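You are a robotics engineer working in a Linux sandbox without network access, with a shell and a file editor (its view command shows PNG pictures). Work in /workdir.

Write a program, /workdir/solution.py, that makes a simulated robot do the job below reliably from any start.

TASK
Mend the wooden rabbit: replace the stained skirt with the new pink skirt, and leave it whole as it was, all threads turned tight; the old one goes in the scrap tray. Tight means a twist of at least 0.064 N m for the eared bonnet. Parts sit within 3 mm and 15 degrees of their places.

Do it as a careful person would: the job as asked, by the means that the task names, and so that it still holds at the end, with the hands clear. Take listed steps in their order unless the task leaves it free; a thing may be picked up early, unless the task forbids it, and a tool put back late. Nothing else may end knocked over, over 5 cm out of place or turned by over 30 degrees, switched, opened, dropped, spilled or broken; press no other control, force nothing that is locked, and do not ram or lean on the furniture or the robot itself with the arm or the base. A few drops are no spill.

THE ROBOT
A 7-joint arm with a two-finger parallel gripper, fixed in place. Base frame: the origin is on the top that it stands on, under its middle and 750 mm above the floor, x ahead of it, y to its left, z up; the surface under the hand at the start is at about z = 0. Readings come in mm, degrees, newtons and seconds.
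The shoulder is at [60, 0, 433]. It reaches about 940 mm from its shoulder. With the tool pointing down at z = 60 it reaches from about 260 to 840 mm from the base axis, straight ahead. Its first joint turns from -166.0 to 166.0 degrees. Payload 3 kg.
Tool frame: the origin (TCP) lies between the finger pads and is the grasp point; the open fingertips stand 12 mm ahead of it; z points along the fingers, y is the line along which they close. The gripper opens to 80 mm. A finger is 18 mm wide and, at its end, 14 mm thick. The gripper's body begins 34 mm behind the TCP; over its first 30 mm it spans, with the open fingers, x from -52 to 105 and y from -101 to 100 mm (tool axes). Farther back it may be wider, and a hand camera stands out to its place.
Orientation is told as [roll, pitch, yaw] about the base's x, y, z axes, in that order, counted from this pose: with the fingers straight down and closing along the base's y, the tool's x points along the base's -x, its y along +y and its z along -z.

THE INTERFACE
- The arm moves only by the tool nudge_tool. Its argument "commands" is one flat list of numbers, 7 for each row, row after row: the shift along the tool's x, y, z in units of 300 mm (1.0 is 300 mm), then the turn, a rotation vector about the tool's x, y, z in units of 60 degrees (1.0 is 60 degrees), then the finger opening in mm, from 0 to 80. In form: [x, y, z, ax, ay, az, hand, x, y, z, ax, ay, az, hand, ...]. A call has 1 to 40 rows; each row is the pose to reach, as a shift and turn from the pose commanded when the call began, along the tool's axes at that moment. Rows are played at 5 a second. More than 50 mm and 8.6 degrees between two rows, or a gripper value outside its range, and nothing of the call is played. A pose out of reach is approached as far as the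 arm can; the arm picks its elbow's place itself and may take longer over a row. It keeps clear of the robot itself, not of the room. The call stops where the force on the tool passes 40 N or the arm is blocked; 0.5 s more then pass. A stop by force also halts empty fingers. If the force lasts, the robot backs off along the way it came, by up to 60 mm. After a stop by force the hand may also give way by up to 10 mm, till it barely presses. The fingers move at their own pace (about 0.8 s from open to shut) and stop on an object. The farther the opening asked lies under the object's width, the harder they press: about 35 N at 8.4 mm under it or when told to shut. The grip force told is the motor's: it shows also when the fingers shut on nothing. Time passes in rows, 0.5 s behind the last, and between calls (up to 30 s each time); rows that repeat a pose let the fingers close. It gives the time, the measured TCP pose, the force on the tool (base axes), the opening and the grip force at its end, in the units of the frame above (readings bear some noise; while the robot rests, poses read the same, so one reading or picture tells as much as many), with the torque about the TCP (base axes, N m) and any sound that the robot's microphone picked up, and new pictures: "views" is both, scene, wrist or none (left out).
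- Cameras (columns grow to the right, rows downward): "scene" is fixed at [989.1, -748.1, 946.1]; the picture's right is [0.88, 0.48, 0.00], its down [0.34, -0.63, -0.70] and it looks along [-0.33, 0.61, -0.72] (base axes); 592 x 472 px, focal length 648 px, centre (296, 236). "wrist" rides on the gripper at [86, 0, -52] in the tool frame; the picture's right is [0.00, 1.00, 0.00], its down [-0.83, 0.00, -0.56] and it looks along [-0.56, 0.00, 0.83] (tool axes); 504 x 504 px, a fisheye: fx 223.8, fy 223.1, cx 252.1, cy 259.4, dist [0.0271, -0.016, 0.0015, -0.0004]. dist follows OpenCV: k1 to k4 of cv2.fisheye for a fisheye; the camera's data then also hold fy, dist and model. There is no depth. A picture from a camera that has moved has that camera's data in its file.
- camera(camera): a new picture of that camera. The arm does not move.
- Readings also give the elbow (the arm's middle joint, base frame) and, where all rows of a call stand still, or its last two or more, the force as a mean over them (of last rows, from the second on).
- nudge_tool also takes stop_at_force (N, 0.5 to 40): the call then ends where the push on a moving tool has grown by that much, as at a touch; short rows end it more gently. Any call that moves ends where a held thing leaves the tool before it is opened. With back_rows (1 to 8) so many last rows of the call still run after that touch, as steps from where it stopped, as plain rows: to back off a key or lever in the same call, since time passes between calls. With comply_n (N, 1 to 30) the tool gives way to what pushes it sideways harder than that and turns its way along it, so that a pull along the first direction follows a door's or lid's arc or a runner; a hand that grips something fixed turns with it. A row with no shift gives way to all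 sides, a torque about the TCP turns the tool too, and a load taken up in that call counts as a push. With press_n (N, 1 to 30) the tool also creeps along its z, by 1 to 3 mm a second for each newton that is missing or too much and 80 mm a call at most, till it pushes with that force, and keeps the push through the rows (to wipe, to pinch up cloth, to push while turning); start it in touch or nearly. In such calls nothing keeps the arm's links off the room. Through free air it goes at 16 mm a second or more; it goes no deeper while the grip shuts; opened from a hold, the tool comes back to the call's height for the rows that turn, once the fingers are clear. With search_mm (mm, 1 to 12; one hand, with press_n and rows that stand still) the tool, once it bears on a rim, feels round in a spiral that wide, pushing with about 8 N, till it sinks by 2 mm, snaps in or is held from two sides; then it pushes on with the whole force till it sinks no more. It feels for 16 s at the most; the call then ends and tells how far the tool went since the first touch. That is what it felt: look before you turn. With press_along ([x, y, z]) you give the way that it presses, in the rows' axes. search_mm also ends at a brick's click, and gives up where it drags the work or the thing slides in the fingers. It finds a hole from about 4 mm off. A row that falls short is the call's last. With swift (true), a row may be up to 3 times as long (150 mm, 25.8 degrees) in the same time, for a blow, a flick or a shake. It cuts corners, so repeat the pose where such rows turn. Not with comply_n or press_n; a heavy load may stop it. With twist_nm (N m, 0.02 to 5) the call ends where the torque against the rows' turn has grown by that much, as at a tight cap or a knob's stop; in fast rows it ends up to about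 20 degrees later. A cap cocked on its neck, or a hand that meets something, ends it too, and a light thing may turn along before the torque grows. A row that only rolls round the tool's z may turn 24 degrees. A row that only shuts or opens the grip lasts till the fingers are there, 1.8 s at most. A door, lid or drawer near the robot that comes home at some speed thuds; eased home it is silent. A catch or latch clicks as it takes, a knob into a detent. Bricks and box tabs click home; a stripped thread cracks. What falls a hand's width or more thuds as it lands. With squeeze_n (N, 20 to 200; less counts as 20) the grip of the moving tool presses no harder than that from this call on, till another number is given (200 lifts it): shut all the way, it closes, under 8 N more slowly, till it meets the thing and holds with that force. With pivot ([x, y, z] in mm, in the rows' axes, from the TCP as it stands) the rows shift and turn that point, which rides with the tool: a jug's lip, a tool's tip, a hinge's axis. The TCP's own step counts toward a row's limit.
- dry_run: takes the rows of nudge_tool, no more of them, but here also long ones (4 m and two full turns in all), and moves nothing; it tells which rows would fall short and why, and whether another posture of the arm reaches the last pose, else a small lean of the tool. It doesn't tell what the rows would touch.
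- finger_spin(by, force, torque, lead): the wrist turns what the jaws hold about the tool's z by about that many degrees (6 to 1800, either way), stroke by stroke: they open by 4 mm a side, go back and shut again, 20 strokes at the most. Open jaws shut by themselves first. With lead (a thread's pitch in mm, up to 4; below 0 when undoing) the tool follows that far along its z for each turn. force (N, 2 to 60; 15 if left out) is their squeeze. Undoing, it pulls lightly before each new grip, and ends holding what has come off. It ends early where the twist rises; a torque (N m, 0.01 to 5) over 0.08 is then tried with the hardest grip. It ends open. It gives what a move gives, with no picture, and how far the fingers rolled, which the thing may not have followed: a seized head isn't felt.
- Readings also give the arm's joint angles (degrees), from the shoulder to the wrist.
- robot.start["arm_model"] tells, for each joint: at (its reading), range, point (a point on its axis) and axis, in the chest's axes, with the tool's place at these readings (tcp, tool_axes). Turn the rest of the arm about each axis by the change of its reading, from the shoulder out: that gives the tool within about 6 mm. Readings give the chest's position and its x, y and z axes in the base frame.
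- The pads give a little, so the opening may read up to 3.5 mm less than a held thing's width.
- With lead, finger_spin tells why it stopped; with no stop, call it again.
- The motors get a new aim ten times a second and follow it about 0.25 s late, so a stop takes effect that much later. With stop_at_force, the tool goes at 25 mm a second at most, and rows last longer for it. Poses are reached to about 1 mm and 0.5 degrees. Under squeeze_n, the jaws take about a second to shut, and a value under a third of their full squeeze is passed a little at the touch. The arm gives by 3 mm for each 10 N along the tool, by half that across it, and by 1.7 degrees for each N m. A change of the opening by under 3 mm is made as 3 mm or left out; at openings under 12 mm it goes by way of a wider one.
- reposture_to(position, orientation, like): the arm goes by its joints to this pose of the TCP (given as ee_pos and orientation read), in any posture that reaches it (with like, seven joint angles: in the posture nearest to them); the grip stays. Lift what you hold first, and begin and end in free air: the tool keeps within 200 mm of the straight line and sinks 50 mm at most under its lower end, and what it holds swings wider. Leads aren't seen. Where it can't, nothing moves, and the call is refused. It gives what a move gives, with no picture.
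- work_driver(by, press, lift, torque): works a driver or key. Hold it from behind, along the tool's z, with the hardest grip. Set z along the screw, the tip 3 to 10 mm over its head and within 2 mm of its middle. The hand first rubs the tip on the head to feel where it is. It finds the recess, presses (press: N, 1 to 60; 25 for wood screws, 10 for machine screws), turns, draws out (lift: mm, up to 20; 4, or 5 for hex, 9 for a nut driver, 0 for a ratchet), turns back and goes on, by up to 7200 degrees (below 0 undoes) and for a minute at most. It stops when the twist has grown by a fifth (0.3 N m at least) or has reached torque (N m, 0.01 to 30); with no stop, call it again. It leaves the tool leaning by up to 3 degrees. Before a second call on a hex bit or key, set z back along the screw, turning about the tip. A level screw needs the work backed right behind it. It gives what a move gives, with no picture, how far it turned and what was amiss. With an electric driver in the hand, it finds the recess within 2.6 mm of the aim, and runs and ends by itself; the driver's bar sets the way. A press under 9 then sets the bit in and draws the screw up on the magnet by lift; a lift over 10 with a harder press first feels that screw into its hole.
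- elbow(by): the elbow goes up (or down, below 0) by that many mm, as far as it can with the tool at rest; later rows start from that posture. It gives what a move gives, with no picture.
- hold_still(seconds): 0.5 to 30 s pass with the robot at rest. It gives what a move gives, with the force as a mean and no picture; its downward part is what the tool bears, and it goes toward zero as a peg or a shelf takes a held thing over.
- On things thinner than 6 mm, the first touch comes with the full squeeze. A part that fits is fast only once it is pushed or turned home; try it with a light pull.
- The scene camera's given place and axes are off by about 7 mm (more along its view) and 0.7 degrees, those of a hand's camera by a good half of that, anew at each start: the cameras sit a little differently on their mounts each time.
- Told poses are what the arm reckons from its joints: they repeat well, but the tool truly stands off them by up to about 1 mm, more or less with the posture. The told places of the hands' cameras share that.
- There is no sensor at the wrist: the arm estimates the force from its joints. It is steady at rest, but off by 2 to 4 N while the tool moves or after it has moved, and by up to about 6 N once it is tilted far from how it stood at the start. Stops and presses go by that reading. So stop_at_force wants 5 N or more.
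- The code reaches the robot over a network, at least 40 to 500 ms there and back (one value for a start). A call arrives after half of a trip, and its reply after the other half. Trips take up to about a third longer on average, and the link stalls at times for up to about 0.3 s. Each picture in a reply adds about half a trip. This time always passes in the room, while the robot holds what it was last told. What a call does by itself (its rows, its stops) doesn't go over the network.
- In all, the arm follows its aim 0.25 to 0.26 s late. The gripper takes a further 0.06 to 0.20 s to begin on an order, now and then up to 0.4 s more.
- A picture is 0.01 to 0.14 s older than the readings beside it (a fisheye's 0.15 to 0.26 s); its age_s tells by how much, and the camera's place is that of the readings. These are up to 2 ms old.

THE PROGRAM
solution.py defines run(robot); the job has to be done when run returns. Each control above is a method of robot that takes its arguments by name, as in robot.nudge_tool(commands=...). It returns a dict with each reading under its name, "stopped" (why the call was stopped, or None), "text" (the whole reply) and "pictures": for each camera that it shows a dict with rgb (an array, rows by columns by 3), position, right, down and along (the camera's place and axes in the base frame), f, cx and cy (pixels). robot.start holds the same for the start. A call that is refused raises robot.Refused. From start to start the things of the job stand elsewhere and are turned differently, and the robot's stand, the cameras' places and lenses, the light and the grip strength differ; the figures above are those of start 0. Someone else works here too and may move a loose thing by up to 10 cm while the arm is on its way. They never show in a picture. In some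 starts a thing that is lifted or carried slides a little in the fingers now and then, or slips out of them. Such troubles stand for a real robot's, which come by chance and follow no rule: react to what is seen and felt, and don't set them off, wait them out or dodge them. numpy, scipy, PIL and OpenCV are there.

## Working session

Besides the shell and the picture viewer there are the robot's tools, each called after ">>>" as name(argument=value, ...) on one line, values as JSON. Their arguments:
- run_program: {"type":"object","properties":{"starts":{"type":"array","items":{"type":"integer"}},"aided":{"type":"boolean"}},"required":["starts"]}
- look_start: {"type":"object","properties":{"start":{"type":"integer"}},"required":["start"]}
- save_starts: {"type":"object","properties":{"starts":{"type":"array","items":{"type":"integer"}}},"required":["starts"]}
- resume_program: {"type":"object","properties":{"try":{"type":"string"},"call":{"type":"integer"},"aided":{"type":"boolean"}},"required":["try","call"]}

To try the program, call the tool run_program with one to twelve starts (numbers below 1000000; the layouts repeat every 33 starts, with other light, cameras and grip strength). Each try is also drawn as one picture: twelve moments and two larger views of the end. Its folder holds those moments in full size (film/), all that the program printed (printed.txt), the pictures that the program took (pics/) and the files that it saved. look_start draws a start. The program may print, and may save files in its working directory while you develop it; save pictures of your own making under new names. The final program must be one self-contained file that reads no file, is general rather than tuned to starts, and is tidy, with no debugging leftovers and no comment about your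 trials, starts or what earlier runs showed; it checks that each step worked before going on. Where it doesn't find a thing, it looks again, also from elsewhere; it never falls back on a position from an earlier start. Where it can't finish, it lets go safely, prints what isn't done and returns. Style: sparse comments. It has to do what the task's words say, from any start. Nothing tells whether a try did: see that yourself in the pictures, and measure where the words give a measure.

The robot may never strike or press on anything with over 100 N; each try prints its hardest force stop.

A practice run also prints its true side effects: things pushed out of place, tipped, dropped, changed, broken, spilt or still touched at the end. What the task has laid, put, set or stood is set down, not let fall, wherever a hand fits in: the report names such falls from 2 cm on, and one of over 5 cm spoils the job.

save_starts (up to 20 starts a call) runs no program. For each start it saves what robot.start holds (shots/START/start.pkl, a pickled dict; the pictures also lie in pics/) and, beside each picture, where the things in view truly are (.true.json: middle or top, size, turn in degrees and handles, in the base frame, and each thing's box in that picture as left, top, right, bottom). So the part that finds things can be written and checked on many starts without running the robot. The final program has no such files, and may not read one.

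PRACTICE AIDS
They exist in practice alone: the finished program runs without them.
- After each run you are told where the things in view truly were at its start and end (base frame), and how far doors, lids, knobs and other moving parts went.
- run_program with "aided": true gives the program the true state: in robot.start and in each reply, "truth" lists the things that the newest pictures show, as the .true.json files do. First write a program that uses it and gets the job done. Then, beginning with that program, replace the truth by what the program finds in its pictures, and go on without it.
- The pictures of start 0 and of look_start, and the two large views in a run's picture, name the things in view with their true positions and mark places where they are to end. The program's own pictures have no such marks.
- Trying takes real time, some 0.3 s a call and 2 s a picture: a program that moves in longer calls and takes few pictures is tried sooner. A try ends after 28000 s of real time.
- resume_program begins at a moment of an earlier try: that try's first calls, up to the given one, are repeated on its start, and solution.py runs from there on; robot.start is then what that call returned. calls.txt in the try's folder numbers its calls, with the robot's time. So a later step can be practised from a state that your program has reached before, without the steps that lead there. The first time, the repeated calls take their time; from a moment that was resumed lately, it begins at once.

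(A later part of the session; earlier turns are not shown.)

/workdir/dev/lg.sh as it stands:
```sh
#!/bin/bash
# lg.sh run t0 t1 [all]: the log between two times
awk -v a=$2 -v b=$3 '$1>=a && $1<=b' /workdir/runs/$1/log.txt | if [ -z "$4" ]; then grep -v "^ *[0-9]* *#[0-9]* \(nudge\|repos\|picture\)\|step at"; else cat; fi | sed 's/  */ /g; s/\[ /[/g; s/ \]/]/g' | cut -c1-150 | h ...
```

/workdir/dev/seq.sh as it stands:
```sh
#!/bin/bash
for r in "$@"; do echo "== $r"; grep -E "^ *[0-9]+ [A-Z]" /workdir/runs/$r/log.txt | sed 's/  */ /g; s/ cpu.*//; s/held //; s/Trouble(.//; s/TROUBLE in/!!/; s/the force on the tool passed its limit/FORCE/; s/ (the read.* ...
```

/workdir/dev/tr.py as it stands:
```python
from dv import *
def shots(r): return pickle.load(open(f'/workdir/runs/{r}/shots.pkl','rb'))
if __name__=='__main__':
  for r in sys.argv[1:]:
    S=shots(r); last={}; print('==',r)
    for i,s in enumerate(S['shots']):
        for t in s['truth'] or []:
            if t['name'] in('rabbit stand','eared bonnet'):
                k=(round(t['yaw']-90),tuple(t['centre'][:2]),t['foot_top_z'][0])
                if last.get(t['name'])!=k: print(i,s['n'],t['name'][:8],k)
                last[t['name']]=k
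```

>>> run_program(starts=[20,21,22,23,24,25,26,27,28,29,31,32], aided=true)

```text
start 20: the program ran to its end; ended at 1011 s after 532 calls; force stops 0; side effects: none; picture: runs/037_start20/film.png
truly, at the start (base frame, mm): rabbit stand middle [635.0, -21.0, 86.0], turned 110.0 degrees; pink skirt middle [607.0, -201.0, 25.0], turned 37.0 degrees; blue bodice middle [639.0, -19.0, 91.0], turned 110.0 degrees; ruff collar middle [635.0, -21.0, 115.0], turned 110.0 degrees; wooden rabbit head middle [639.0, -19.0, 140.0], turned 110.0 degrees; eared bonnet middle [635.0, -21.0, 194.0], turned 110.0 degrees; stained skirt middle [635.0, -21.0, 47.0], turned 110.0 degrees; scrap tray top [660.0, 125.0, 4.0], turned 90.0 degrees; doll ear middle [269.0, -163.0, 224.0], turned to 0.1 degrees (shut -60.0, open 60.0); doll ear middle [195.0, -161.0, 224.0], turned to 0.1 degrees (shut -60.0, open 60.0); far doll arm middle [297.0, -209.0, 67.0], turned to 0.0 degrees (shut -40.0, open 170.0); felt rabbit doll middle [230.0, -211.0, 106.0], turned -90.0 degrees; bead-head pin middle [337.0, -470.0, 59.0], turned -90.0 degrees; pink ribbon roll middle [351.0, -336.0, 19.0], turned -90.0 degrees; bead-head pin middle [349.0, -482.0, 58.0], turned -90.0 degrees; lace roll middle [335.0, -299.0, 18.0], turned -90.0 degrees
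truly, at the end (base frame, mm): rabbit stand middle [634.0, -22.0, 86.0], turned 101.0 degrees; pink skirt middle [633.0, -22.0, 47.0], turned 76.0 degrees; blue bodice middle [637.0, -22.0, 91.0], turned 101.0 degrees; ruff collar middle [634.0, -22.0, 115.0], turned 99.0 degrees; wooden rabbit head middle [637.0, -22.0, 140.0], turned 101.0 degrees; eared bonnet middle [634.0, -22.0, 194.0], turned 100.0 degrees; stained skirt middle [647.0, 114.0, 29.0], turned 24.0 degrees; scrap tray top [660.0, 125.0, 4.0], turned 90.0 degrees; scrap tray middle [660.0, 125.0, 11.0], turned 90.0 degrees; ball of yarn middle [427.0, 153.0, 55.0], turned 99.0 degrees; ball of yarn middle [379.0, 67.0, 104.0], turned -70.0 degrees; ball of yarn middle [448.0, 1.0, 49.0], turned -83.0 degrees; wicker basket middle [390.0, 70.0, 43.0], turned -82.0 degrees; ball of yarn middle [320.0, 137.0, 48.0], turned -94.0 degrees; ball of yarn middle [337.0, -14.0, 53.0], turned 110.0 degrees
truly, parts that move: doll ear turns from -60 (shut) to 60 (open) degrees: 0.1 at the start, 0.1 to 0.1 on the way, 0.1 at the end; doll ear turns from -60 (shut) to 60 (open) degrees: 0.1 at the start, 0.1 to 0.1 on the way, 0.1 at the end; far doll arm turns from -40 (shut) to 170 (open) degrees: 0 at the start, 0 to 0 on the way, 0 at the end; doll ear turns from -60 (shut) to 60 (open) degrees: 0.1 at the start, 0.1 to 0.1 on the way, 0.1 at the end; doll leg turns from -12 (shut) to 85 (open) degrees: -0.1 at the start, -0.1 to -0.1 on the way, -0.1 at the end

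start 21: the program ran to its end; ended at 1004 s after 517 calls; force stops 0; side effects: none; picture: runs/037_start21/film.png
truly, at the start (base frame, mm): rabbit stand middle [647.0, -124.0, 86.0], turned 141.0 degrees; pink skirt middle [583.0, -266.0, 25.0], turned 94.0 degrees; blue bodice middle [650.0, -121.0, 91.0], turned 141.0 degrees; ruff collar middle [647.0, -124.0, 115.0], turned 141.0 degrees; wooden rabbit head middle [650.0, -121.0, 140.0], turned 141.0 degrees; eared bonnet middle [647.0, -124.0, 194.0], turned 141.0 degrees; stained skirt middle [647.0, -124.0, 47.0], turned 141.0 degrees; scrap tray top [660.0, 125.0, 4.0], turned 90.0 degrees; doll ear middle [269.0, -163.0, 224.0], turned to 0.1 degrees (shut -60.0, open 60.0); bead-head pin middle [337.0, -470.0, 59.0], turned -90.0 degrees; bead-head pin middle [349.0, -482.0, 58.0], turned -90.0 degrees; bead-head pin middle [357.0, -484.0, 54.0], turned -90.0 degrees; doll ear middle [195.0, -161.0, 224.0], turned to 0.1 degrees (shut -60.0, open 60.0); far doll arm middle [297.0, -209.0, 67.0], turned to 0.0 degrees (shut -40.0, open 170.0); pink ribbon roll middle [351.0, -336.0, 19.0], turned -90.0 degrees; lace roll middle [335.0, -299.0, 18.0], turned -90.0 degrees
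truly, at the end (base frame, mm): rabbit stand middle [647.0, -124.0, 86.0], turned 131.0 degrees; pink skirt middle [647.0, -123.0, 47.0], turned 66.0 degrees; blue bodice middle [650.0, -121.0, 91.0], turned 132.0 degrees; ruff collar middle [647.0, -124.0, 115.0], turned 133.0 degrees; wooden rabbit head middle [650.0, -121.0, 140.0], turned 132.0 degrees; eared bonnet middle [647.0, -124.0, 194.0], turned 131.0 degrees; stained skirt middle [648.0, 134.0, 29.0], turned -137.0 degrees; scrap tray top [660.0, 125.0, 4.0], turned 90.0 degrees; scrap tray middle [660.0, 125.0, 11.0], turned 90.0 degrees; ball of yarn middle [448.0, 1.0, 49.0], turned -83.0 degrees; ball of yarn middle [379.0, 67.0, 104.0], turned -70.0 degrees; ball of yarn middle [427.0, 153.0, 55.0], turned 99.0 degrees; wicker basket middle [390.0, 70.0, 43.0], turned -82.0 degrees; ball of yarn middle [337.0, -14.0, 53.0], turned 110.0 degrees; doll ear middle [269.0, -163.0, 224.0], turned to 0.1 degrees (shut -60.0, open 60.0)
truly, parts that move: doll ear turns from -60 (shut) to 60 (open) degrees: 0.1 at the start, 0.1 to 0.1 on the way, 0.1 at the end; doll ear turns from -60 (shut) to 60 (open) degrees: 0.1 at the start, 0.1 to 0.1 on the way, 0.1 at the end; far doll arm turns from -40 (shut) to 170 (open) degrees: 0 at the start, 0 to 0 on the way, 0 at the end; doll ear turns from -60 (shut) to 60 (open) degrees: 0.1 at the start, 0.1 to 0.1 on the way, 0.1 at the end; doll leg turns from -12 (shut) to 85 (open) degrees: -0.1 at the start, -0.1 to -0.1 on the way, -0.1 at the end

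start 22: the program ran to its end; ended at 1069 s after 560 calls; force stops 0; side effects: none; picture: runs/037_start22/film.png
truly, at the start (base frame, mm): rabbit stand middle [666.0, -183.0, 86.0], turned 96.0 degrees; pink skirt middle [734.0, -20.0, 25.0], turned -17.0 degrees; blue bodice middle [669.0, -183.0, 91.0], turned 96.0 degrees; ruff collar middle [666.0, -183.0, 115.0], turned 96.0 degrees; wooden rabbit head middle [669.0, -183.0, 140.0], turned 96.0 degrees; eared bonnet middle [666.0, -183.0, 194.0], turned 96.0 degrees; stained skirt middle [666.0, -183.0, 47.0], turned 96.0 degrees; scrap tray top [660.0, 125.0, 4.0], turned 90.0 degrees; ball of yarn middle [379.0, 67.0, 104.0], turned -70.0 degrees; ball of yarn middle [427.0, 153.0, 55.0], turned 99.0 degrees; ball of yarn middle [320.0, 137.0, 48.0], turned -94.0 degrees; wicker basket middle [390.0, 70.0, 43.0], turned -82.0 degrees; ball of yarn middle [448.0, 1.0, 49.0], turned -83.0 degrees; ball of yarn middle [337.0, -14.0, 53.0], turned 110.0 degrees; scrap tray middle [660.0, 125.0, 11.0], turned 90.0 degrees; doll ear middle [269.0, -163.0, 224.0], turned to 0.1 degrees (shut -60.0, open 60.0)
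truly, at the end (base frame, mm): rabbit stand middle [664.0, -189.0, 86.0], turned 74.0 degrees; pink skirt middle [663.0, -190.0, 47.0], turned 9.0 degrees; blue bodice middle [667.0, -191.0, 91.0], turned 73.0 degrees; ruff collar middle [664.0, -190.0, 115.0], turned 76.0 degrees; wooden rabbit head middle [667.0, -191.0, 140.0], turned 76.0 degrees; eared bonnet middle [664.0, -189.0, 194.0], turned 76.0 degrees; stained skirt middle [644.0, 111.0, 29.0], turned 56.0 degrees; scrap tray top [660.0, 125.0, 4.0], turned 90.0 degrees; doll ear middle [269.0, -163.0, 224.0], turned to 0.1 degrees (shut -60.0, open 60.0); pink ribbon roll middle [351.0, -336.0, 19.0], turned -90.0 degrees; far doll arm middle [297.0, -209.0, 67.0], turned to 0.0 degrees (shut -40.0, open 170.0); lace roll middle [335.0, -299.0, 18.0], turned -90.0 degrees; grey ribbon roll middle [310.0, -285.0, 20.0], turned -90.0 degrees; doll ear middle [195.0, -161.0, 224.0], turned to 0.1 degrees (shut -60.0, open 60.0); ball of yarn middle [448.0, 1.0, 49.0], turned -83.0 degrees; felt rabbit doll middle [230.0, -211.0, 106.0], turned -90.0 degrees
truly, parts that move: doll ear turns from -60 (shut) to 60 (open) degrees: 0.1 at the start, 0.1 to 0.1 on the way, 0.1 at the end; doll ear turns from -60 (shut) to 60 (open) degrees: 0.1 at the start, 0.1 to 0.1 on the way, 0.1 at the end; doll ear turns from -60 (shut) to 60 (open) degrees: 0.1 at the start, 0.1 to 0.1 on the way, 0.1 at the end; far doll arm turns from -40 (shut) to 170 (open) degrees: 0 at the start, 0 to 0 on the way, 0 at the end; doll leg turns from -12 (shut) to 85 (open) degrees: -0.1 at the start, -0.1 to -0.1 on the way, -0.1 at the end
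Setback: the head is not where it was.

start 23: the program ran to its end; ended at 1164 s after 547 calls; force stops 0; side effects: none; picture: runs/037_start23/film.png
truly, at the start (base frame, mm): rabbit stand middle [642.0, -32.0, 86.0], turned 65.0 degrees; pink skirt middle [479.0, -175.0, 25.0], turned -80.0 degrees; blue bodice middle [645.0, -33.0, 91.0], turned 65.0 degrees; ruff collar middle [642.0, -32.0, 115.0], turned 65.0 degrees; wooden rabbit head middle [645.0, -33.0, 140.0], turned 65.0 degrees; eared bonnet middle [642.0, -32.0, 194.0], turned 65.0 degrees; stained skirt middle [642.0, -32.0, 47.0], turned 65.0 degrees; scrap tray top [660.0, 125.0, 4.0], turned 90.0 degrees; ball of yarn middle [379.0, 67.0, 104.0], turned -70.0 degrees; ball of yarn middle [427.0, 153.0, 55.0], turned 99.0 degrees; ball of yarn middle [320.0, 137.0, 48.0], turned -94.0 degrees; ball of yarn middle [448.0, 1.0, 49.0], turned -83.0 degrees; wicker basket middle [390.0, 70.0, 43.0], turned -82.0 degrees; ball of yarn middle [337.0, -14.0, 53.0], turned 110.0 degrees; doll ear middle [269.0, -163.0, 224.0], turned to 0.1 degrees (shut -60.0, open 60.0); doll ear middle [195.0, -161.0, 224.0], turned to 0.1 degrees (shut -60.0, open 60.0)
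truly, at the end (base frame, mm): rabbit stand middle [642.0, -33.0, 86.0], turned 56.0 degrees; pink skirt middle [642.0, -33.0, 47.0], turned -148.0 degrees; blue bodice middle [645.0, -36.0, 91.0], turned 55.0 degrees; ruff collar middle [641.0, -33.0, 115.0], turned 54.0 degrees; wooden rabbit head middle [645.0, -36.0, 140.0], turned 55.0 degrees; eared bonnet middle [642.0, -33.0, 194.0], turned 55.0 degrees; stained skirt middle [644.0, 111.0, 29.0], turned 6.0 degrees; doll ear middle [269.0, -163.0, 224.0], turned to 0.1 degrees (shut -60.0, open 60.0); ball of yarn middle [448.0, 1.0, 49.0], turned -83.0 degrees; ball of yarn middle [379.0, 67.0, 104.0], turned -70.0 degrees; doll ear middle [195.0, -161.0, 224.0], turned to 0.1 degrees (shut -60.0, open 60.0); ball of yarn middle [337.0, -14.0, 53.0], turned 110.0 degrees; far doll arm middle [297.0, -209.0, 67.0], turned to 0.0 degrees (shut -40.0, open 170.0); wicker basket middle [390.0, 70.0, 43.0], turned -82.0 degrees; felt rabbit doll middle [230.0, -211.0, 106.0], turned -90.0 degrees; ball of yarn middle [427.0, 153.0, 55.0], turned 99.0 degrees
truly, parts that move: doll ear turns from -60 (shut) to 60 (open) degrees: 0.1 at the start, 0.1 to 0.1 on the way, 0.1 at the end; doll ear turns from -60 (shut) to 60 (open) degrees: 0.1 at the start, 0.1 to 0.1 on the way, 0.1 at the end; doll ear turns from -60 (shut) to 60 (open) degrees: 0.1 at the start, 0.1 to 0.1 on the way, 0.1 at the end; far doll arm turns from -40 (shut) to 170 (open) degrees: 0 at the start, 0 to 0 on the way, 0 at the end; doll leg turns from -12 (shut) to 85 (open) degrees: -0.1 at the start, -0.1 to -0.1 on the way, -0.1 at the end

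start 24: the program ran to its end; ended at 1045 s after 544 calls; force stops 0; side effects: none; picture: runs/037_start24/film.png
truly, at the start (base frame, mm): rabbit stand middle [695.0, -29.0, 86.0], turned 63.0 degrees; pink skirt middle [647.0, -194.0, 25.0], turned -170.0 degrees; blue bodice middle [698.0, -31.0, 91.0], turned 63.0 degrees; ruff collar middle [695.0, -29.0, 115.0], turned 63.0 degrees; wooden rabbit head middle [698.0, -31.0, 140.0], turned 63.0 degrees; eared bonnet middle [695.0, -29.0, 194.0], turned 63.0 degrees; stained skirt middle [695.0, -29.0, 47.0], turned 63.0 degrees; scrap tray top [660.0, 125.0, 4.0], turned 90.0 degrees; ball of yarn middle [379.0, 67.0, 104.0], turned -70.0 degrees; doll ear middle [269.0, -163.0, 224.0], turned to 0.1 degrees (shut -60.0, open 60.0); ball of yarn middle [448.0, 1.0, 49.0], turned -83.0 degrees; ball of yarn middle [427.0, 153.0, 55.0], turned 99.0 degrees; ball of yarn middle [337.0, -14.0, 53.0], turned 110.0 degrees; wicker basket middle [390.0, 70.0, 43.0], turned -82.0 degrees; ball of yarn middle [320.0, 137.0, 48.0], turned -94.0 degrees; doll ear middle [195.0, -161.0, 224.0], turned to 0.1 degrees (shut -60.0, open 60.0)
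truly, at the end (base frame, mm): rabbit stand middle [698.0, -22.0, 86.0], turned 43.0 degrees; pink skirt middle [698.0, -22.0, 47.0], turned -43.0 degrees; blue bodice middle [700.0, -25.0, 91.0], turned 41.0 degrees; ruff collar middle [698.0, -22.0, 115.0], turned 44.0 degrees; wooden rabbit head middle [700.0, -25.0, 140.0], turned 40.0 degrees; eared bonnet middle [698.0, -22.0, 194.0], turned 42.0 degrees; stained skirt middle [644.0, 135.0, 29.0], turned 89.0 degrees; scrap tray top [660.0, 125.0, 4.0], turned 90.0 degrees; ball of yarn middle [448.0, 1.0, 49.0], turned -83.0 degrees; doll ear middle [269.0, -163.0, 224.0], turned to 0.1 degrees (shut -60.0, open 60.0); ball of yarn middle [379.0, 67.0, 104.0], turned -70.0 degrees; ball of yarn middle [337.0, -14.0, 53.0], turned 110.0 degrees; far doll arm middle [297.0, -209.0, 67.0], turned to 0.0 degrees (shut -40.0, open 170.0); scrap tray middle [660.0, 125.0, 11.0], turned 90.0 degrees; doll ear middle [195.0, -161.0, 224.0], turned to 0.1 degrees (shut -60.0, open 60.0); wicker basket middle [390.0, 70.0, 43.0], turned -82.0 degrees
truly, parts that move: doll ear turns from -60 (shut) to 60 (open) degrees: 0.1 at the start, 0.1 to 0.1 on the way, 0.1 at the end; doll ear turns from -60 (shut) to 60 (open) degrees: 0.1 at the start, 0.1 to 0.1 on the way, 0.1 at the end; doll ear turns from -60 (shut) to 60 (open) degrees: 0.1 at the start, 0.1 to 0.1 on the way, 0.1 at the end; far doll arm turns from -40 (shut) to 170 (open) degrees: 0 at the start, 0 to 0 on the way, 0 at the end; doll leg turns from -12 (shut) to 85 (open) degrees: -0.1 at the start, -0.1 to -0.1 on the way, -0.1 at the end

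start 25: the program ran to its end; ended at 977 s after 529 calls; force stops 0; side effects: none; picture: runs/037_start25/film.png
truly, at the start (base frame, mm): rabbit stand middle [715.0, -108.0, 86.0], turned 69.0 degrees; pink skirt middle [539.0, -170.0, 25.0], turned -39.0 degrees; blue bodice middle [718.0, -110.0, 91.0], turned 69.0 degrees; ruff collar middle [715.0, -108.0, 115.0], turned 69.0 degrees; wooden rabbit head middle [718.0, -110.0, 140.0], turned 69.0 degrees; eared bonnet middle [715.0, -108.0, 194.0], turned 69.0 degrees; stained skirt middle [715.0, -108.0, 47.0], turned 69.0 degrees; scrap tray top [660.0, 125.0, 4.0], turned 90.0 degrees; doll ear middle [269.0, -163.0, 224.0], turned to 0.1 degrees (shut -60.0, open 60.0); doll ear middle [195.0, -161.0, 224.0], turned to 0.1 degrees (shut -60.0, open 60.0); far doll arm middle [297.0, -209.0, 67.0], turned to 0.0 degrees (shut -40.0, open 170.0); felt rabbit doll middle [230.0, -211.0, 106.0], turned -90.0 degrees; lace roll middle [335.0, -299.0, 18.0], turned -90.0 degrees; pink ribbon roll middle [351.0, -336.0, 19.0], turned -90.0 degrees; grey ribbon roll middle [310.0, -285.0, 20.0], turned -90.0 degrees; bead-head pin middle [349.0, -482.0, 58.0], turned -90.0 degrees
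truly, at the end (base frame, mm): rabbit stand middle [718.0, -107.0, 86.0], turned 61.0 degrees; pink skirt middle [719.0, -107.0, 47.0], turned -80.0 degrees; blue bodice middle [722.0, -108.0, 91.0], turned 61.0 degrees; ruff collar middle [718.0, -107.0, 115.0], turned 63.0 degrees; wooden rabbit head middle [721.0, -108.0, 140.0], turned 61.0 degrees; eared bonnet middle [718.0, -107.0, 194.0], turned 60.0 degrees; stained skirt middle [655.0, 120.0, 29.0], turned 46.0 degrees; scrap tray top [660.0, 125.0, 4.0], turned 90.0 degrees; doll ear middle [269.0, -163.0, 224.0], turned to 0.1 degrees (shut -60.0, open 60.0); ball of yarn middle [448.0, 1.0, 49.0], turned -83.0 degrees; far doll arm middle [297.0, -209.0, 67.0], turned to 0.0 degrees (shut -40.0, open 170.0); pink ribbon roll middle [351.0, -336.0, 19.0], turned -90.0 degrees; lace roll middle [335.0, -299.0, 18.0], turned -90.0 degrees
truly, parts that move: doll ear turns from -60 (shut) to 60 (open) degrees: 0.1 at the start, 0.1 to 0.1 on the way, 0.1 at the end; doll ear turns from -60 (shut) to 60 (open) degrees: 0.1 at the start, 0.1 to 0.1 on the way, 0.1 at the end; far doll arm turns from -40 (shut) to 170 (open) degrees: 0 at the start, 0 to 0 on the way, 0 at the end; doll ear turns from -60 (shut) to 60 (open) degrees: 0.1 at the start, 0.1 to 0.1 on the way, 0.1 at the end; doll leg turns from -12 (shut) to 85 (open) degrees: -0.1 at the start, -0.1 to -0.1 on the way, -0.1 at the end

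start 26: the program ran to its end; ended at 1008 s after 545 calls; force stops 0; side effects: none; picture: runs/037_start26/film.png
truly, at the start (base frame, mm): rabbit stand middle [659.0, -102.0, 86.0], turned 97.0 degrees; pink skirt middle [630.0, -285.0, 25.0], turned 110.0 degrees; blue bodice middle [663.0, -101.0, 91.0], turned 97.0 degrees; ruff collar middle [659.0, -102.0, 115.0], turned 97.0 degrees; wooden rabbit head middle [663.0, -101.0, 140.0], turned 97.0 degrees; eared bonnet middle [659.0, -102.0, 194.0], turned 97.0 degrees; stained skirt middle [659.0, -102.0, 47.0], turned 97.0 degrees; scrap tray top [660.0, 125.0, 4.0], turned 90.0 degrees; doll ear middle [269.0, -163.0, 224.0], turned to 0.1 degrees (shut -60.0, open 60.0); doll ear middle [195.0, -161.0, 224.0], turned to 0.1 degrees (shut -60.0, open 60.0); felt rabbit doll middle [230.0, -211.0, 106.0], turned -90.0 degrees; far doll arm middle [297.0, -209.0, 67.0], turned to 0.0 degrees (shut -40.0, open 170.0); pink ribbon roll middle [351.0, -336.0, 19.0], turned -90.0 degrees; lace roll middle [335.0, -299.0, 18.0], turned -90.0 degrees; grey ribbon roll middle [310.0, -285.0, 20.0], turned -90.0 degrees; doll skirt middle [227.0, -235.0, 50.0], its own corners [[177.0, -216.0, 6.0], [168.0, -348.0, 36.0], [268.0, -344.0, 33.0], [278.0, -169.0, 11.0]], 49% lying open
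truly, at the end (base frame, mm): rabbit stand middle [659.0, -99.0, 86.0], turned 91.0 degrees; pink skirt middle [660.0, -99.0, 47.0], turned 68.0 degrees; blue bodice middle [663.0, -99.0, 91.0], turned 91.0 degrees; ruff collar middle [659.0, -98.0, 115.0], turned 91.0 degrees; wooden rabbit head middle [663.0, -99.0, 140.0], turned 89.0 degrees; eared bonnet middle [659.0, -99.0, 194.0], turned 90.0 degrees; stained skirt middle [644.0, 138.0, 29.0], turned 166.0 degrees; scrap tray top [660.0, 125.0, 4.0], turned 90.0 degrees; ball of yarn middle [448.0, 1.0, 49.0], turned -83.0 degrees; ball of yarn middle [379.0, 67.0, 104.0], turned -70.0 degrees; doll ear middle [269.0, -163.0, 224.0], turned to 0.1 degrees (shut -60.0, open 60.0); scrap tray middle [660.0, 125.0, 11.0], turned 90.0 degrees; ball of yarn middle [337.0, -14.0, 53.0], turned 110.0 degrees
truly, parts that move: doll ear turns from -60 (shut) to 60 (open) degrees: 0.1 at the start, 0.1 to 0.1 on the way, 0.1 at the end; doll ear turns from -60 (shut) to 60 (open) degrees: 0.1 at the start, 0.1 to 0.1 on the way, 0.1 at the end; far doll arm turns from -40 (shut) to 170 (open) degrees: 0 at the start, 0 to 0 on the way, 0 at the end; doll ear turns from -60 (shut) to 60 (open) degrees: 0.1 at the start, 0.1 to 0.1 on the way, 0.1 at the end; doll leg turns from -12 (shut) to 85 (open) degrees: -0.1 at the start, -0.1 to -0.1 on the way, -0.1 at the end

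start 27: the program did not end by itself; ended at 42 s after 25 calls; force stops 0; side effects: none; picture: runs/037_start27/film.png
truly, at the start (base frame, mm): rabbit stand middle [668.0, -120.0, 86.0], turned 128.0 degrees; pink skirt middle [536.0, -194.0, 25.0], turned 79.0 degrees; blue bodice middle [671.0, -118.0, 91.0], turned 128.0 degrees; ruff collar middle [668.0, -120.0, 115.0], turned 128.0 degrees; wooden rabbit head middle [671.0, -118.0, 140.0], turned 128.0 degrees; eared bonnet middle [668.0, -120.0, 194.0], turned 128.0 degrees; stained skirt middle [668.0, -120.0, 47.0], turned 128.0 degrees; scrap tray top [660.0, 125.0, 4.0], turned 90.0 degrees; doll ear middle [269.0, -163.0, 224.0], turned to 0.1 degrees (shut -60.0, open 60.0); ball of yarn middle [379.0, 67.0, 104.0], turned -70.0 degrees; ball of yarn middle [448.0, 1.0, 49.0], turned -83.0 degrees; doll ear middle [195.0, -161.0, 224.0], turned to 0.1 degrees (shut -60.0, open 60.0); ball of yarn middle [337.0, -14.0, 53.0], turned 110.0 degrees; wicker basket middle [390.0, 70.0, 43.0], turned -82.0 degrees; far doll arm middle [297.0, -209.0, 67.0], turned to 0.0 degrees (shut -40.0, open 170.0); ball of yarn middle [427.0, 153.0, 55.0], turned 99.0 degrees
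truly, at the end (base frame, mm): rabbit stand middle [668.0, -120.0, 86.0], turned 128.0 degrees; pink skirt middle [536.0, -194.0, 25.0], turned 79.0 degrees; blue bodice middle [671.0, -118.0, 91.0], turned 128.0 degrees; ruff collar middle [668.0, -120.0, 115.0], turned 128.0 degrees; wooden rabbit head middle [671.0, -118.0, 140.0], turned 128.0 degrees; eared bonnet middle [668.0, -120.0, 194.0], turned 128.0 degrees; stained skirt middle [668.0, -120.0, 47.0], turned 128.0 degrees; scrap tray top [660.0, 125.0, 4.0], turned 90.0 degrees
truly, parts that move: doll ear turns from -60 (shut) to 60 (open) degrees: 0.1 at the start, 0.1 to 0.1 on the way, 0.1 at the end; doll ear turns from -60 (shut) to 60 (open) degrees: 0.1 at the start, 0.1 to 0.1 on the way, 0.1 at the end; far doll arm turns from -40 (shut) to 170 (open) degrees: 0 at the start, 0 to 0 on the way, 0 at the end

start 28: the program ran to its end; ended at 1069 s after 533 calls; force stops 0; side effects: none; picture: runs/037_start28/film.png
truly, at the start (base frame, mm): rabbit stand middle [649.0, -26.0, 86.0], turned 88.0 degrees; pink skirt middle [492.0, -177.0, 25.0], turned 23.0 degrees; blue bodice middle [652.0, -26.0, 91.0], turned 88.0 degrees; ruff collar middle [649.0, -26.0, 115.0], turned 88.0 degrees; wooden rabbit head middle [652.0, -26.0, 140.0], turned 88.0 degrees; eared bonnet middle [649.0, -26.0, 194.0], turned 88.0 degrees; stained skirt middle [649.0, -26.0, 47.0], turned 88.0 degrees; scrap tray top [660.0, 125.0, 4.0], turned 90.0 degrees; ball of yarn middle [379.0, 67.0, 104.0], turned -70.0 degrees; ball of yarn middle [448.0, 1.0, 49.0], turned -83.0 degrees; ball of yarn middle [427.0, 153.0, 55.0], turned 99.0 degrees; doll ear middle [269.0, -163.0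, 224.0], turned to 0.1 degrees (shut -60.0, open 60.0); wicker basket middle [390.0, 70.0, 43.0], turned -82.0 degrees; ball of yarn middle [337.0, -14.0, 53.0], turned 110.0 degrees; ball of yarn middle [320.0, 137.0, 48.0], turned -94.0 degrees; doll ear middle [195.0, -161.0, 224.0], turned to 0.1 degrees (shut -60.0, open 60.0)
truly, at the end (base frame, mm): rabbit stand middle [649.0, -27.0, 86.0], turned 78.0 degrees; pink skirt middle [650.0, -28.0, 47.0], turned -33.0 degrees; blue bodice middle [653.0, -29.0, 91.0], turned 78.0 degrees; ruff collar middle [650.0, -28.0, 115.0], turned 80.0 degrees; wooden rabbit head middle [653.0, -28.0, 140.0], turned 79.0 degrees; eared bonnet middle [649.0, -27.0, 194.0], turned 78.0 degrees; stained skirt middle [641.0, 138.0, 29.0], turned -60.0 degrees; scrap tray top [660.0, 125.0, 4.0], turned 90.0 degrees; doll ear middle [269.0, -163.0, 224.0], turned to 0.1 degrees (shut -60.0, open 60.0); ball of yarn middle [448.0, 1.0, 49.0], turned -83.0 degrees; ball of yarn middle [379.0, 67.0, 104.0], turned -70.0 degrees; doll ear middle [195.0, -161.0, 224.0], turned to 0.1 degrees (shut -60.0, open 60.0); ball of yarn middle [337.0, -14.0, 53.0], turned 110.0 degrees; lace roll middle [335.0, -299.0, 18.0], turned -90.0 degrees; felt rabbit doll middle [230.0, -211.0, 106.0], turned -90.0 degrees; wicker basket middle [390.0, 70.0, 43.0], turned -82.0 degrees
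truly, parts that move: doll ear turns from -60 (shut) to 60 (open) degrees: 0.1 at the start, 0.1 to 0.1 on the way, 0.1 at the end; doll ear turns from -60 (shut) to 60 (open) degrees: 0.1 at the start, 0.1 to 0.1 on the way, 0.1 at the end; doll ear turns from -60 (shut) to 60 (open) degrees: 0.1 at the start, 0.1 to 0.1 on the way, 0.1 at the end; far doll arm turns from -40 (shut) to 170 (open) degrees: 0 at the start, 0 to 0 on the way, 0 at the end

start 29: the program ran to its end; ended at 1227 s after 553 calls; force stops 0; side effects: none; picture: runs/037_start29/film.png
truly, at the start (base frame, mm): rabbit stand middle [667.0, -26.0, 86.0], turned 107.0 degrees; pink skirt middle [690.0, -155.0, 25.0], turned -136.0 degrees; blue bodice middle [670.0, -25.0, 91.0], turned 107.0 degrees; ruff collar middle [667.0, -26.0, 115.0], turned 107.0 degrees; wooden rabbit head middle [670.0, -25.0, 140.0], turned 107.0 degrees; eared bonnet middle [667.0, -26.0, 194.0], turned 107.0 degrees; stained skirt middle [667.0, -26.0, 47.0], turned 107.0 degrees; scrap tray top [660.0, 125.0, 4.0], turned 90.0 degrees; doll ear middle [269.0, -163.0, 224.0], turned to 0.1 degrees (shut -60.0, open 60.0); doll ear middle [195.0, -161.0, 224.0], turned to 0.1 degrees (shut -60.0, open 60.0); far doll arm middle [297.0, -209.0, 67.0], turned to 0.0 degrees (shut -40.0, open 170.0); felt rabbit doll middle [230.0, -211.0, 106.0], turned -90.0 degrees; lace roll middle [335.0, -299.0, 18.0], turned -90.0 degrees; grey ribbon roll middle [310.0, -285.0, 20.0], turned -90.0 degrees; pink ribbon roll middle [351.0, -336.0, 19.0], turned -90.0 degrees; doll skirt middle [227.0, -235.0, 50.0], its own corners [[177.0, -216.0, 6.0], [168.0, -348.0, 36.0], [268.0, -344.0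, 33.0], [278.0, -169.0, 11.0]], 49% lying open
truly, at the end (base frame, mm): rabbit stand middle [668.0, -25.0, 86.0], turned 99.0 degrees; pink skirt middle [668.0, -25.0, 47.0], turned -128.0 degrees; blue bodice middle [672.0, -24.0, 91.0], turned 99.0 degrees; ruff collar middle [669.0, -24.0, 115.0], turned 101.0 degrees; wooden rabbit head middle [673.0, -24.0, 140.0], turned 98.0 degrees; eared bonnet middle [668.0, -25.0, 194.0], turned 97.0 degrees; stained skirt middle [643.0, 138.0, 29.0], turned 121.0 degrees; scrap tray top [660.0, 125.0, 4.0], turned 90.0 degrees; scrap tray middle [660.0, 125.0, 11.0], turned 90.0 degrees; ball of yarn middle [447.0, 1.0, 49.0], turned -83.0 degrees
truly, parts that move: doll ear turns from -60 (shut) to 60 (open) degrees: 0.1 at the start, 0.1 to 0.1 on the way, 0.1 at the end; doll ear turns from -60 (shut) to 60 (open) degrees: 0.1 at the start, 0.1 to 0.1 on the way, 0.1 at the end; far doll arm turns from -40 (shut) to 170 (open) degrees: 0 at the start, 0 to 0 on the way, 0 at the end; doll ear turns from -60 (shut) to 60 (open) degrees: 0.1 at the start, 0.1 to 0.1 on the way, 0.1 at the end; doll leg turns from -12 (shut) to 85 (open) degrees: -0.1 at the start, -0.1 to -0.1 on the way, -0.1 at the end

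start 31: the program ran to its end; ended at 1005 s after 517 calls; force stops 0; side effects: none; picture: runs/037_start31/film.png
truly, at the start (base frame, mm): rabbit stand middle [731.0, -128.0, 86.0], turned 60.0 degrees; pink skirt middle [707.0, -4.0, 25.0], turned -106.0 degrees; blue bodice middle [734.0, -130.0, 91.0], turned 60.0 degrees; ruff collar middle [731.0, -128.0, 115.0], turned 60.0 degrees; wooden rabbit head middle [734.0, -130.0, 140.0], turned 60.0 degrees; eared bonnet middle [731.0, -128.0, 194.0], turned 60.0 degrees; stained skirt middle [731.0, -128.0, 47.0], turned 60.0 degrees; scrap tray top [660.0, 125.0, 4.0], turned 90.0 degrees; doll ear middle [269.0, -163.0, 224.0], turned to 0.1 degrees (shut -60.0, open 60.0); doll ear middle [195.0, -161.0, 224.0], turned to 0.1 degrees (shut -60.0, open 60.0); felt rabbit doll middle [230.0, -211.0, 106.0], turned -90.0 degrees; far doll arm middle [297.0, -209.0, 67.0], turned to 0.0 degrees (shut -40.0, open 170.0); doll skirt middle [227.0, -235.0, 50.0], its own corners [[177.0, -216.0, 6.0], [168.0, -348.0, 36.0], [268.0, -344.0, 33.0], [278.0, -169.0, 11.0]], 49% lying open; grey ribbon roll middle [310.0, -285.0, 20.0], turned -90.0 degrees; lace roll middle [335.0, -299.0, 18.0], turned -90.0 degrees; pink ribbon roll middle [351.0, -336.0, 19.0], turned -90.0 degrees
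truly, at the end (base frame, mm): rabbit stand middle [732.0, -129.0, 86.0], turned 48.0 degrees; pink skirt middle [733.0, -130.0, 47.0], turned -117.0 degrees; blue bodice middle [735.0, -132.0, 91.0], turned 48.0 degrees; ruff collar middle [733.0, -129.0, 115.0], turned 48.0 degrees; wooden rabbit head middle [736.0, -132.0, 140.0], turned 48.0 degrees; eared bonnet middle [732.0, -129.0, 194.0], turned 49.0 degrees; stained skirt middle [648.0, 113.0, 29.0], turned 54.0 degrees; scrap tray top [660.0, 125.0, 4.0], turned 90.0 degrees; doll ear middle [269.0, -163.0, 224.0], turned to 0.1 degrees (shut -60.0, open 60.0); ball of yarn middle [448.0, 1.0, 49.0], turned -83.0 degrees
truly, parts that move: doll ear turns from -60 (shut) to 60 (open) degrees: 0.1 at the start, 0.1 to 0.1 on the way, 0.1 at the end; doll ear turns from -60 (shut) to 60 (open) degrees: 0.1 at the start, 0.1 to 0.1 on the way, 0.1 at the end; far doll arm turns from -40 (shut) to 170 (open) degrees: 0 at the start, 0 to 0 on the way, 0 at the end; doll ear turns from -60 (shut) to 60 (open) degrees: 0.1 at the start, 0.1 to 0.1 on the way, 0.1 at the end; doll leg turns from -12 (shut) to 85 (open) degrees: -0.1 at the start, -0.1 to -0.1 on the way, -0.1 at the end

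start 32: the program ran to its end; ended at 1078 s after 574 calls; force stops 0; side effects: none; picture: runs/037_start32/film.png
truly, at the start (base frame, mm): rabbit stand middle [709.0, -57.0, 86.0], turned 112.0 degrees; pink skirt middle [603.0, -171.0, 25.0], turned -179.0 degrees; blue bodice middle [713.0, -56.0, 91.0], turned 112.0 degrees; ruff collar middle [709.0, -57.0, 115.0], turned 112.0 degrees; wooden rabbit head middle [713.0, -56.0, 140.0], turned 112.0 degrees; eared bonnet middle [709.0, -57.0, 194.0], turned 112.0 degrees; stained skirt middle [709.0, -57.0, 47.0], turned 112.0 degrees; scrap tray top [660.0, 125.0, 4.0], turned 90.0 degrees; doll ear middle [269.0, -163.0, 224.0], turned to 0.1 degrees (shut -60.0, open 60.0); ball of yarn middle [379.0, 67.0, 104.0], turned -70.0 degrees; ball of yarn middle [448.0, 1.0, 49.0], turned -83.0 degrees; ball of yarn middle [337.0, -14.0, 53.0], turned 110.0 degrees; doll ear middle [195.0, -161.0, 224.0], turned to 0.1 degrees (shut -60.0, open 60.0); ball of yarn middle [427.0, 153.0, 55.0], turned 99.0 degrees; wicker basket middle [390.0, 70.0, 43.0], turned -82.0 degrees; far doll arm middle [297.0, -209.0, 67.0], turned to 0.0 degrees (shut -40.0, open 170.0)
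truly, at the end (base frame, mm): rabbit stand middle [710.0, -59.0, 86.0], turned 101.0 degrees; pink skirt middle [710.0, -59.0, 47.0], turned 140.0 degrees; blue bodice middle [714.0, -58.0, 91.0], turned 102.0 degrees; ruff collar middle [710.0, -59.0, 115.0], turned 107.0 degrees; wooden rabbit head middle [715.0, -58.0, 140.0], turned 101.0 degrees; eared bonnet middle [710.0, -59.0, 194.0], turned 101.0 degrees; stained skirt middle [644.0, 135.0, 29.0], turned 138.0 degrees; scrap tray top [660.0, 125.0, 4.0], turned 90.0 degrees; scrap tray middle [660.0, 125.0, 11.0], turned 90.0 degrees; ball of yarn middle [448.0, 1.0, 49.0], turned -83.0 degrees; ball of yarn middle [379.0, 67.0, 104.0], turned -70.0 degrees; ball of yarn middle [427.0, 153.0, 55.0], turned 99.0 degrees; wicker basket middle [390.0, 70.0, 43.0], turned -82.0 degrees; ball of yarn middle [337.0, -14.0, 53.0], turned 110.0 degrees; ball of yarn middle [320.0, 137.0, 48.0], turned -94.0 degrees
truly, parts that move: doll ear turns from -60 (shut) to 60 (open) degrees: 0.1 at the start, 0.1 to 0.1 on the way, 0.1 at the end; doll ear turns from -60 (shut) to 60 (open) degrees: 0.1 at the start, 0.1 to 0.1 on the way, 0.1 at the end; far doll arm turns from -40 (shut) to 170 (open) degrees: 0 at the start, 0 to 0 on the way, 0 at the end; doll ear turns from -60 (shut) to 60 (open) degrees: 0.1 at the start, 0.1 to 0.1 on the way, 0.1 at the end; doll leg turns from -12 (shut) to 85 (open) degrees: -0.1 at the start, -0.1 to -0.1 on the way, -0.1 at the end
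```

```bash
cd /workdir; tail -12 runs/037_start27/log.txt | cut -c1-170; ls runs/037_start27; cat runs/037_start27/printed.txt | tail; tail -3 runs/037_start27/calls.txt | cut -c1-300; for s in 22 24; do cd dev; python tr.py 037_start$s | grep rabbit | tr '\n' ';' | cut -c1-1500; cd ..; N=900 dev/seq.sh 037_start$s; done
```

```text
   27     #17 picture 5
   29     #18 repos 0  [796.4, -99.9, 375.4] F [0.3, -0.3, -0.8] Tz 0.07 w 80.0 [-10  52  -7  48  26  92  60] 
   32     #19 repos 0  [722.6, -16.7, 339.7] F [0.5, -0.2, 0.1] Tz 0.08 w 80.0 [ -7  52  12  52  -8 108   2] 
   32   went way 730 of 922 cost -2.6 heading 180 dip 60 dq [ 1  0 -1  0  0  0  0]
   33     #21 picture 6
   38     #22 repos 0  [773.7, -208.5, 427.9] F [-0.5, 0.1, -1.1] Tz 0.0 w 80.0 [ -40   41   34   66  -16   76 -121] 
   40     #23 repos 0  [751.3, -260.1, 360.6] F [0.7, 0.1, -0.1] Tz 0.14 w 80.0 [ -42   43   31   72  -22   71 -130] 
   40   went way 477 of 922 cost -2.8 heading -60 dip 90 dq [ 2 -1 -3  0  2 -1 -1]
   41     #25 picture 7
   41   search 0.45 stand at [ 671 -121    0] err [ 3. -1.  0.] f 38 df 2 tilt 0/0
   41   search 0.51 pink skirt at [ 539 -194    0] err [3. 0. 0.] f -11 df 11 tilt 0/0
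   41   search 0.62 tray at [662.2 125.3   0. ] f90
calls.txt
film
film.png
log.txt
pics
printed.txt
solution.py
23 39.8 s reposture_to
24 41.1 s hold_still
25 41.5 s camera
0 1 rabbit s (6, (666.0, -183.0), 0.0);13 75 rabbit s (6, (666.0, -184.0), 0.0);38 220 rabbit s (6, (665.0, -183.0), 0.0);71 441 rabbit s (6, (664.0, -183.0), 0.0);80 516 rabbit s (-3, (664.0, -188.0), 0.0);86 549 rabbit s (-16, (664.0, -189.0), 0.0);
== 037_start22
 0 SURVEY; 61 TAKE_OFF bonnet; 159 PARK bonnet; 194 INSPECT; 208 TAKE_OFF head; 236 PARK head; 284 TAKE_OFF collar; 314 PARK collar; 345 TAKE_OFF bodice; 373 PARK bodice; 406 TAKE_OFF old; 440 SCRAP old; 483 FETCH pink; 505 PUT_ON pink; 561 FETCH bodice; 584 PUT_ON bodice; 627 FETCH collar; 650 PUT_ON collar; 684 FETCH head; 699 !! fetch the head is not where it was'); 708 FIND head; 750 FETCH head; 778 PUT_ON head; 834 INSPECT; 854 FETCH bonnet; 884 PUT_ON bonnet; 989 INSPECT; 1011 TIGHTEN; 1047 INSPECT; 1069 END;

0 1 rabbit s (-27, (695.0, -29.0), 0.0);13 76 rabbit s (-20, (694.0, -28.0), 0.0);33 196 rabbit s (-20, (694.0, -27.0), 0.0);47 303 rabbit s (-20, (694.0, -28.0), 0.0);71 500 rabbit s (-38, (697.0, -22.0), 0.0);77 532 rabbit s (-47, (698.0, -22.0), 0.0);
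== 037_start24
 0 SURVEY; 61 TAKE_OFF bonnet; 162 PARK bonnet; 201 INSPECT; 222 TAKE_OFF head; 255 PARK head; 305 TAKE_OFF collar; 335 PARK collar; 377 TAKE_OFF bodice; 407 PARK bodice; 447 TAKE_OFF old; 480 SCRAP old; 508 FETCH pink; 534 PUT_ON pink; 593 FETCH bodice; 617 PUT_ON bodice; 665 FETCH collar; 690 PUT_ON collar; 737 FETCH head; 761 PUT_ON head; 808 INSPECT; 830 FETCH bonnet; 858 PUT_ON bonnet; 967 INSPECT; 989 TIGHTEN; 1021 INSPECT; 1045 END;
```

```bash
cd /workdir; free -m; N=70 dev/lg.sh 037_start24 858 968 all | grep -v "picture\|repos" | sed 's/\[[-0-9 ]*\] *\(stopped.*\)\?$/\1/' | cut -c1-130
```

```text
               total        used        free      shared  buff/cache   available
Mem:            3984         374        2956          13         890        3610
Swap:              0           0           0
 858 #449 nudge 7 [751.9, 159.8, 149.7] F [-0.5, -0.6, -0.4] Tz 0.26 w 6.0 
 858 step at call 449
 858 PUT_ON held bonnet cpu 102
 859 check_grip 1.40 0s bonnet at [752 159 111] err [-1. 0.3 0.9] f 75 df 0 tilt 0/0
 866 #452 nudge 22 [733.4, 43.2, 208.8] F [-0.3, -0.2, -0.3] Tz 0.16 w 6.0 
 872 #454 nudge 24 [701.2, -66.6, 297.3] F [0.6, 0.1, -0.4] Tz 0.1 w 6.0 
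 876 #456 nudge 11 [673.9, -83.5, 217.3] F [-0.3, 0.2, 0.1] Tz 0.09 w 6.0 
 877 went way 0 of 12 cost 1.3 heading 70 dip 90 dq 
 878 check_grip 1.58 0s bonnet at [672 -83 178] err [-0.4 1. -0.] f -20 df -0 tilt 1/0
 878 locate 1.52 0s stand at [692 -26 0] err [-1.9 2. 0.] f -20 df -0 tilt 0/0
 880 #460 nudge 1 [672.6, -81.6, 217.0] F [0.4, -0.4, 0.8] Tz 0.12 w 6.0 
 883 #461 nudge 12 f7 [693.7, -25.6, 217.1] F [-0.1, -0.1, -0.7] Tz 0.04 w 6.0 
 884 check_grip 1.54 0s bonnet at [692 -26 177] err [-0.7 0.8 -0.6] f -20 df -0 tilt 0/1
 884 locate 1.43 0s stand at [692 -26 0] err [-1.6 2. 0.] f -20 df 0 tilt 0/0
 886 #464 nudge 1 [693.6, -25.9, 216.9] F [-0.1, -0.1, -0.5] Tz 0.02 w 6.0 
 886 THREAD held bonnet cpu 104
 886 #465 nudge 1 [694.4, -24.9, 218.3] F [-0.5, -0.4, 0.0] Tz 0.02 w 6.0 
 887 #466 nudge 1 [694.4, -24.9, 215.5] F [0.2, -0.3, 0.5] Tz 0.08 w 6.0 
 890 #467 nudge 11 f5 [694.4, -26.1, 202.7] F [0.3, -0.4, 0.1] Tz 0.0 w 6.0 stopped in row 11: FSTOP
 891 #468 nudge 13 f5 [694.4, -26.1, 202.7] F [1.6, -0.8, 0.3] Tz 0.04 w 6.0 stopped in row 3: FSTOP
 893 #469 nudge 1 [693.8, -24.9, 202.5] F [-0.1, -0.4, -1.2] Tz 0.12 w 50.4 
 896 #470 nudge 11 [694.0, -24.6, 202.8] F [-0.1, -0.5, 0.2] Tz 0.03 w 50.4 
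 897 #471 nudge 1 [694.4, -24.7, 202.7] F [1.9, -1.1, 0.2] Tz 0.08 w 6.0 
 903 #472 nudge 26 [693.0, -26.3, 202.8] F [-2.2, -1.6, 1.7] Tz 0.15 w 6.0 
 904 #473 nudge 1 [693.7, -24.9, 202.5] F [-0.7, 0.3, 0.0] Tz 0.17 w 50.1 
 907 #474 nudge 11 [694.2, -24.9, 202.8] F [-1.0, 0.0, -0.8] Tz 0.06 w 50.1 
 909 #475 nudge 1 [693.9, -24.6, 202.5] F [-2.1, 0.6, -0.7] Tz 0.06 w 6.0 
 914 #476 nudge 25 [693.2, -26.4, 202.8] F [-3.1, -1.8, 2.6] Tz 0.17 w 6.0 
 917 #477 nudge 1 [692.7, -26.6, 202.7] F [-0.5, -0.9, -0.4] Tz 0.11 w 49.9 
 920 #478 nudge 11 [693.9, -25.2, 202.3] F [-0.5, 0.0, 0.0] Tz 0.25 w 49.9 
 921 #479 nudge 1 [693.5, -24.7, 202.1] F [-2.4, 1.0, -0.1] Tz 0.22 w 6.0 
 926 #480 nudge 25 [693.4, -25.4, 201.8] F [-4.2, 0.6, 2.6] Tz 0.18 w 6.0 
 928 #481 nudge 1 [692.4, -25.3, 201.7] F [-0.2, 1.0, -0.5] Tz 0.07 w 50.4 
 931 #482 nudge 11 [693.9, -25.1, 201.1] F [-0.3, -0.1, -1.1] Tz 0.03 w 50.4 
 933 #483 nudge 1 [693.5, -25.0, 201.0] F [-2.2, 0.6, -0.4] Tz -0.08 w 6.0 
 939 #484 nudge 25 [694.0, -24.4, 200.4] F [2.0, 2.4, 0.0] Tz 0.16 w 6.0 
 940 #485 nudge 1 [693.9, -25.2, 200.2] F [0.8, 0.1, 0.2] Tz 0.04 w 49.7 
 943 #486 nudge 11 [693.9, -24.7, 201.0] F [0.3, -0.8, -0.3] Tz -0.02 w 49.7 
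 944 #487 nudge 1 [693.7, -24.5, 200.8] F [-0.1, -0.5, -0.3] Tz -0.03 w 5.8 
 950 #488 nudge 25 [695.1, -23.8, 201.7] F [1.8, 3.0, 3.5] Tz -0.06 w 5.8 
 952 #489 nudge 1 [695.5, -23.3, 201.3] F [0.0, 0.5, 0.3] Tz -0.02 w 49.9 
 955 #490 nudge 11 [693.5, -25.1, 200.3] F [-0.1, 0.4, -0.4] Tz 0.12 w 49.9 
 956 #491 nudge 1 [693.9, -25.3, 200.5] F [1.8, -0.5, -0.6] Tz 0.12 w 6.0 
 961 #492 nudge 19 [694.5, -22.7, 201.2] F [1.3, 3.9, 3.9] Tz 0.19 w 6.0 
 963 #493 nudge 1 [694.9, -21.7, 200.9] F [0.1, -0.1, -0.5] Tz -0.03 w 50.1 
 964 #494 nudge 4 f7 [694.0, -25.3, 217.3] F [-0.6, 0.0, -1.2] Tz 0.07 w 50.1 
 966 #495 nudge 6 [694.0, -24.8, 217.5] F [-1.2, -0.9, 0.2] Tz 0.19 w 50.1 
 967 #496 nudge 2 [672.9, -81.4, 217.6] F [-0.1, 0.3, -1.5] Tz 0.17 w 50.1 
 967 step at call 496
 967 INSPECT cpu 104
```

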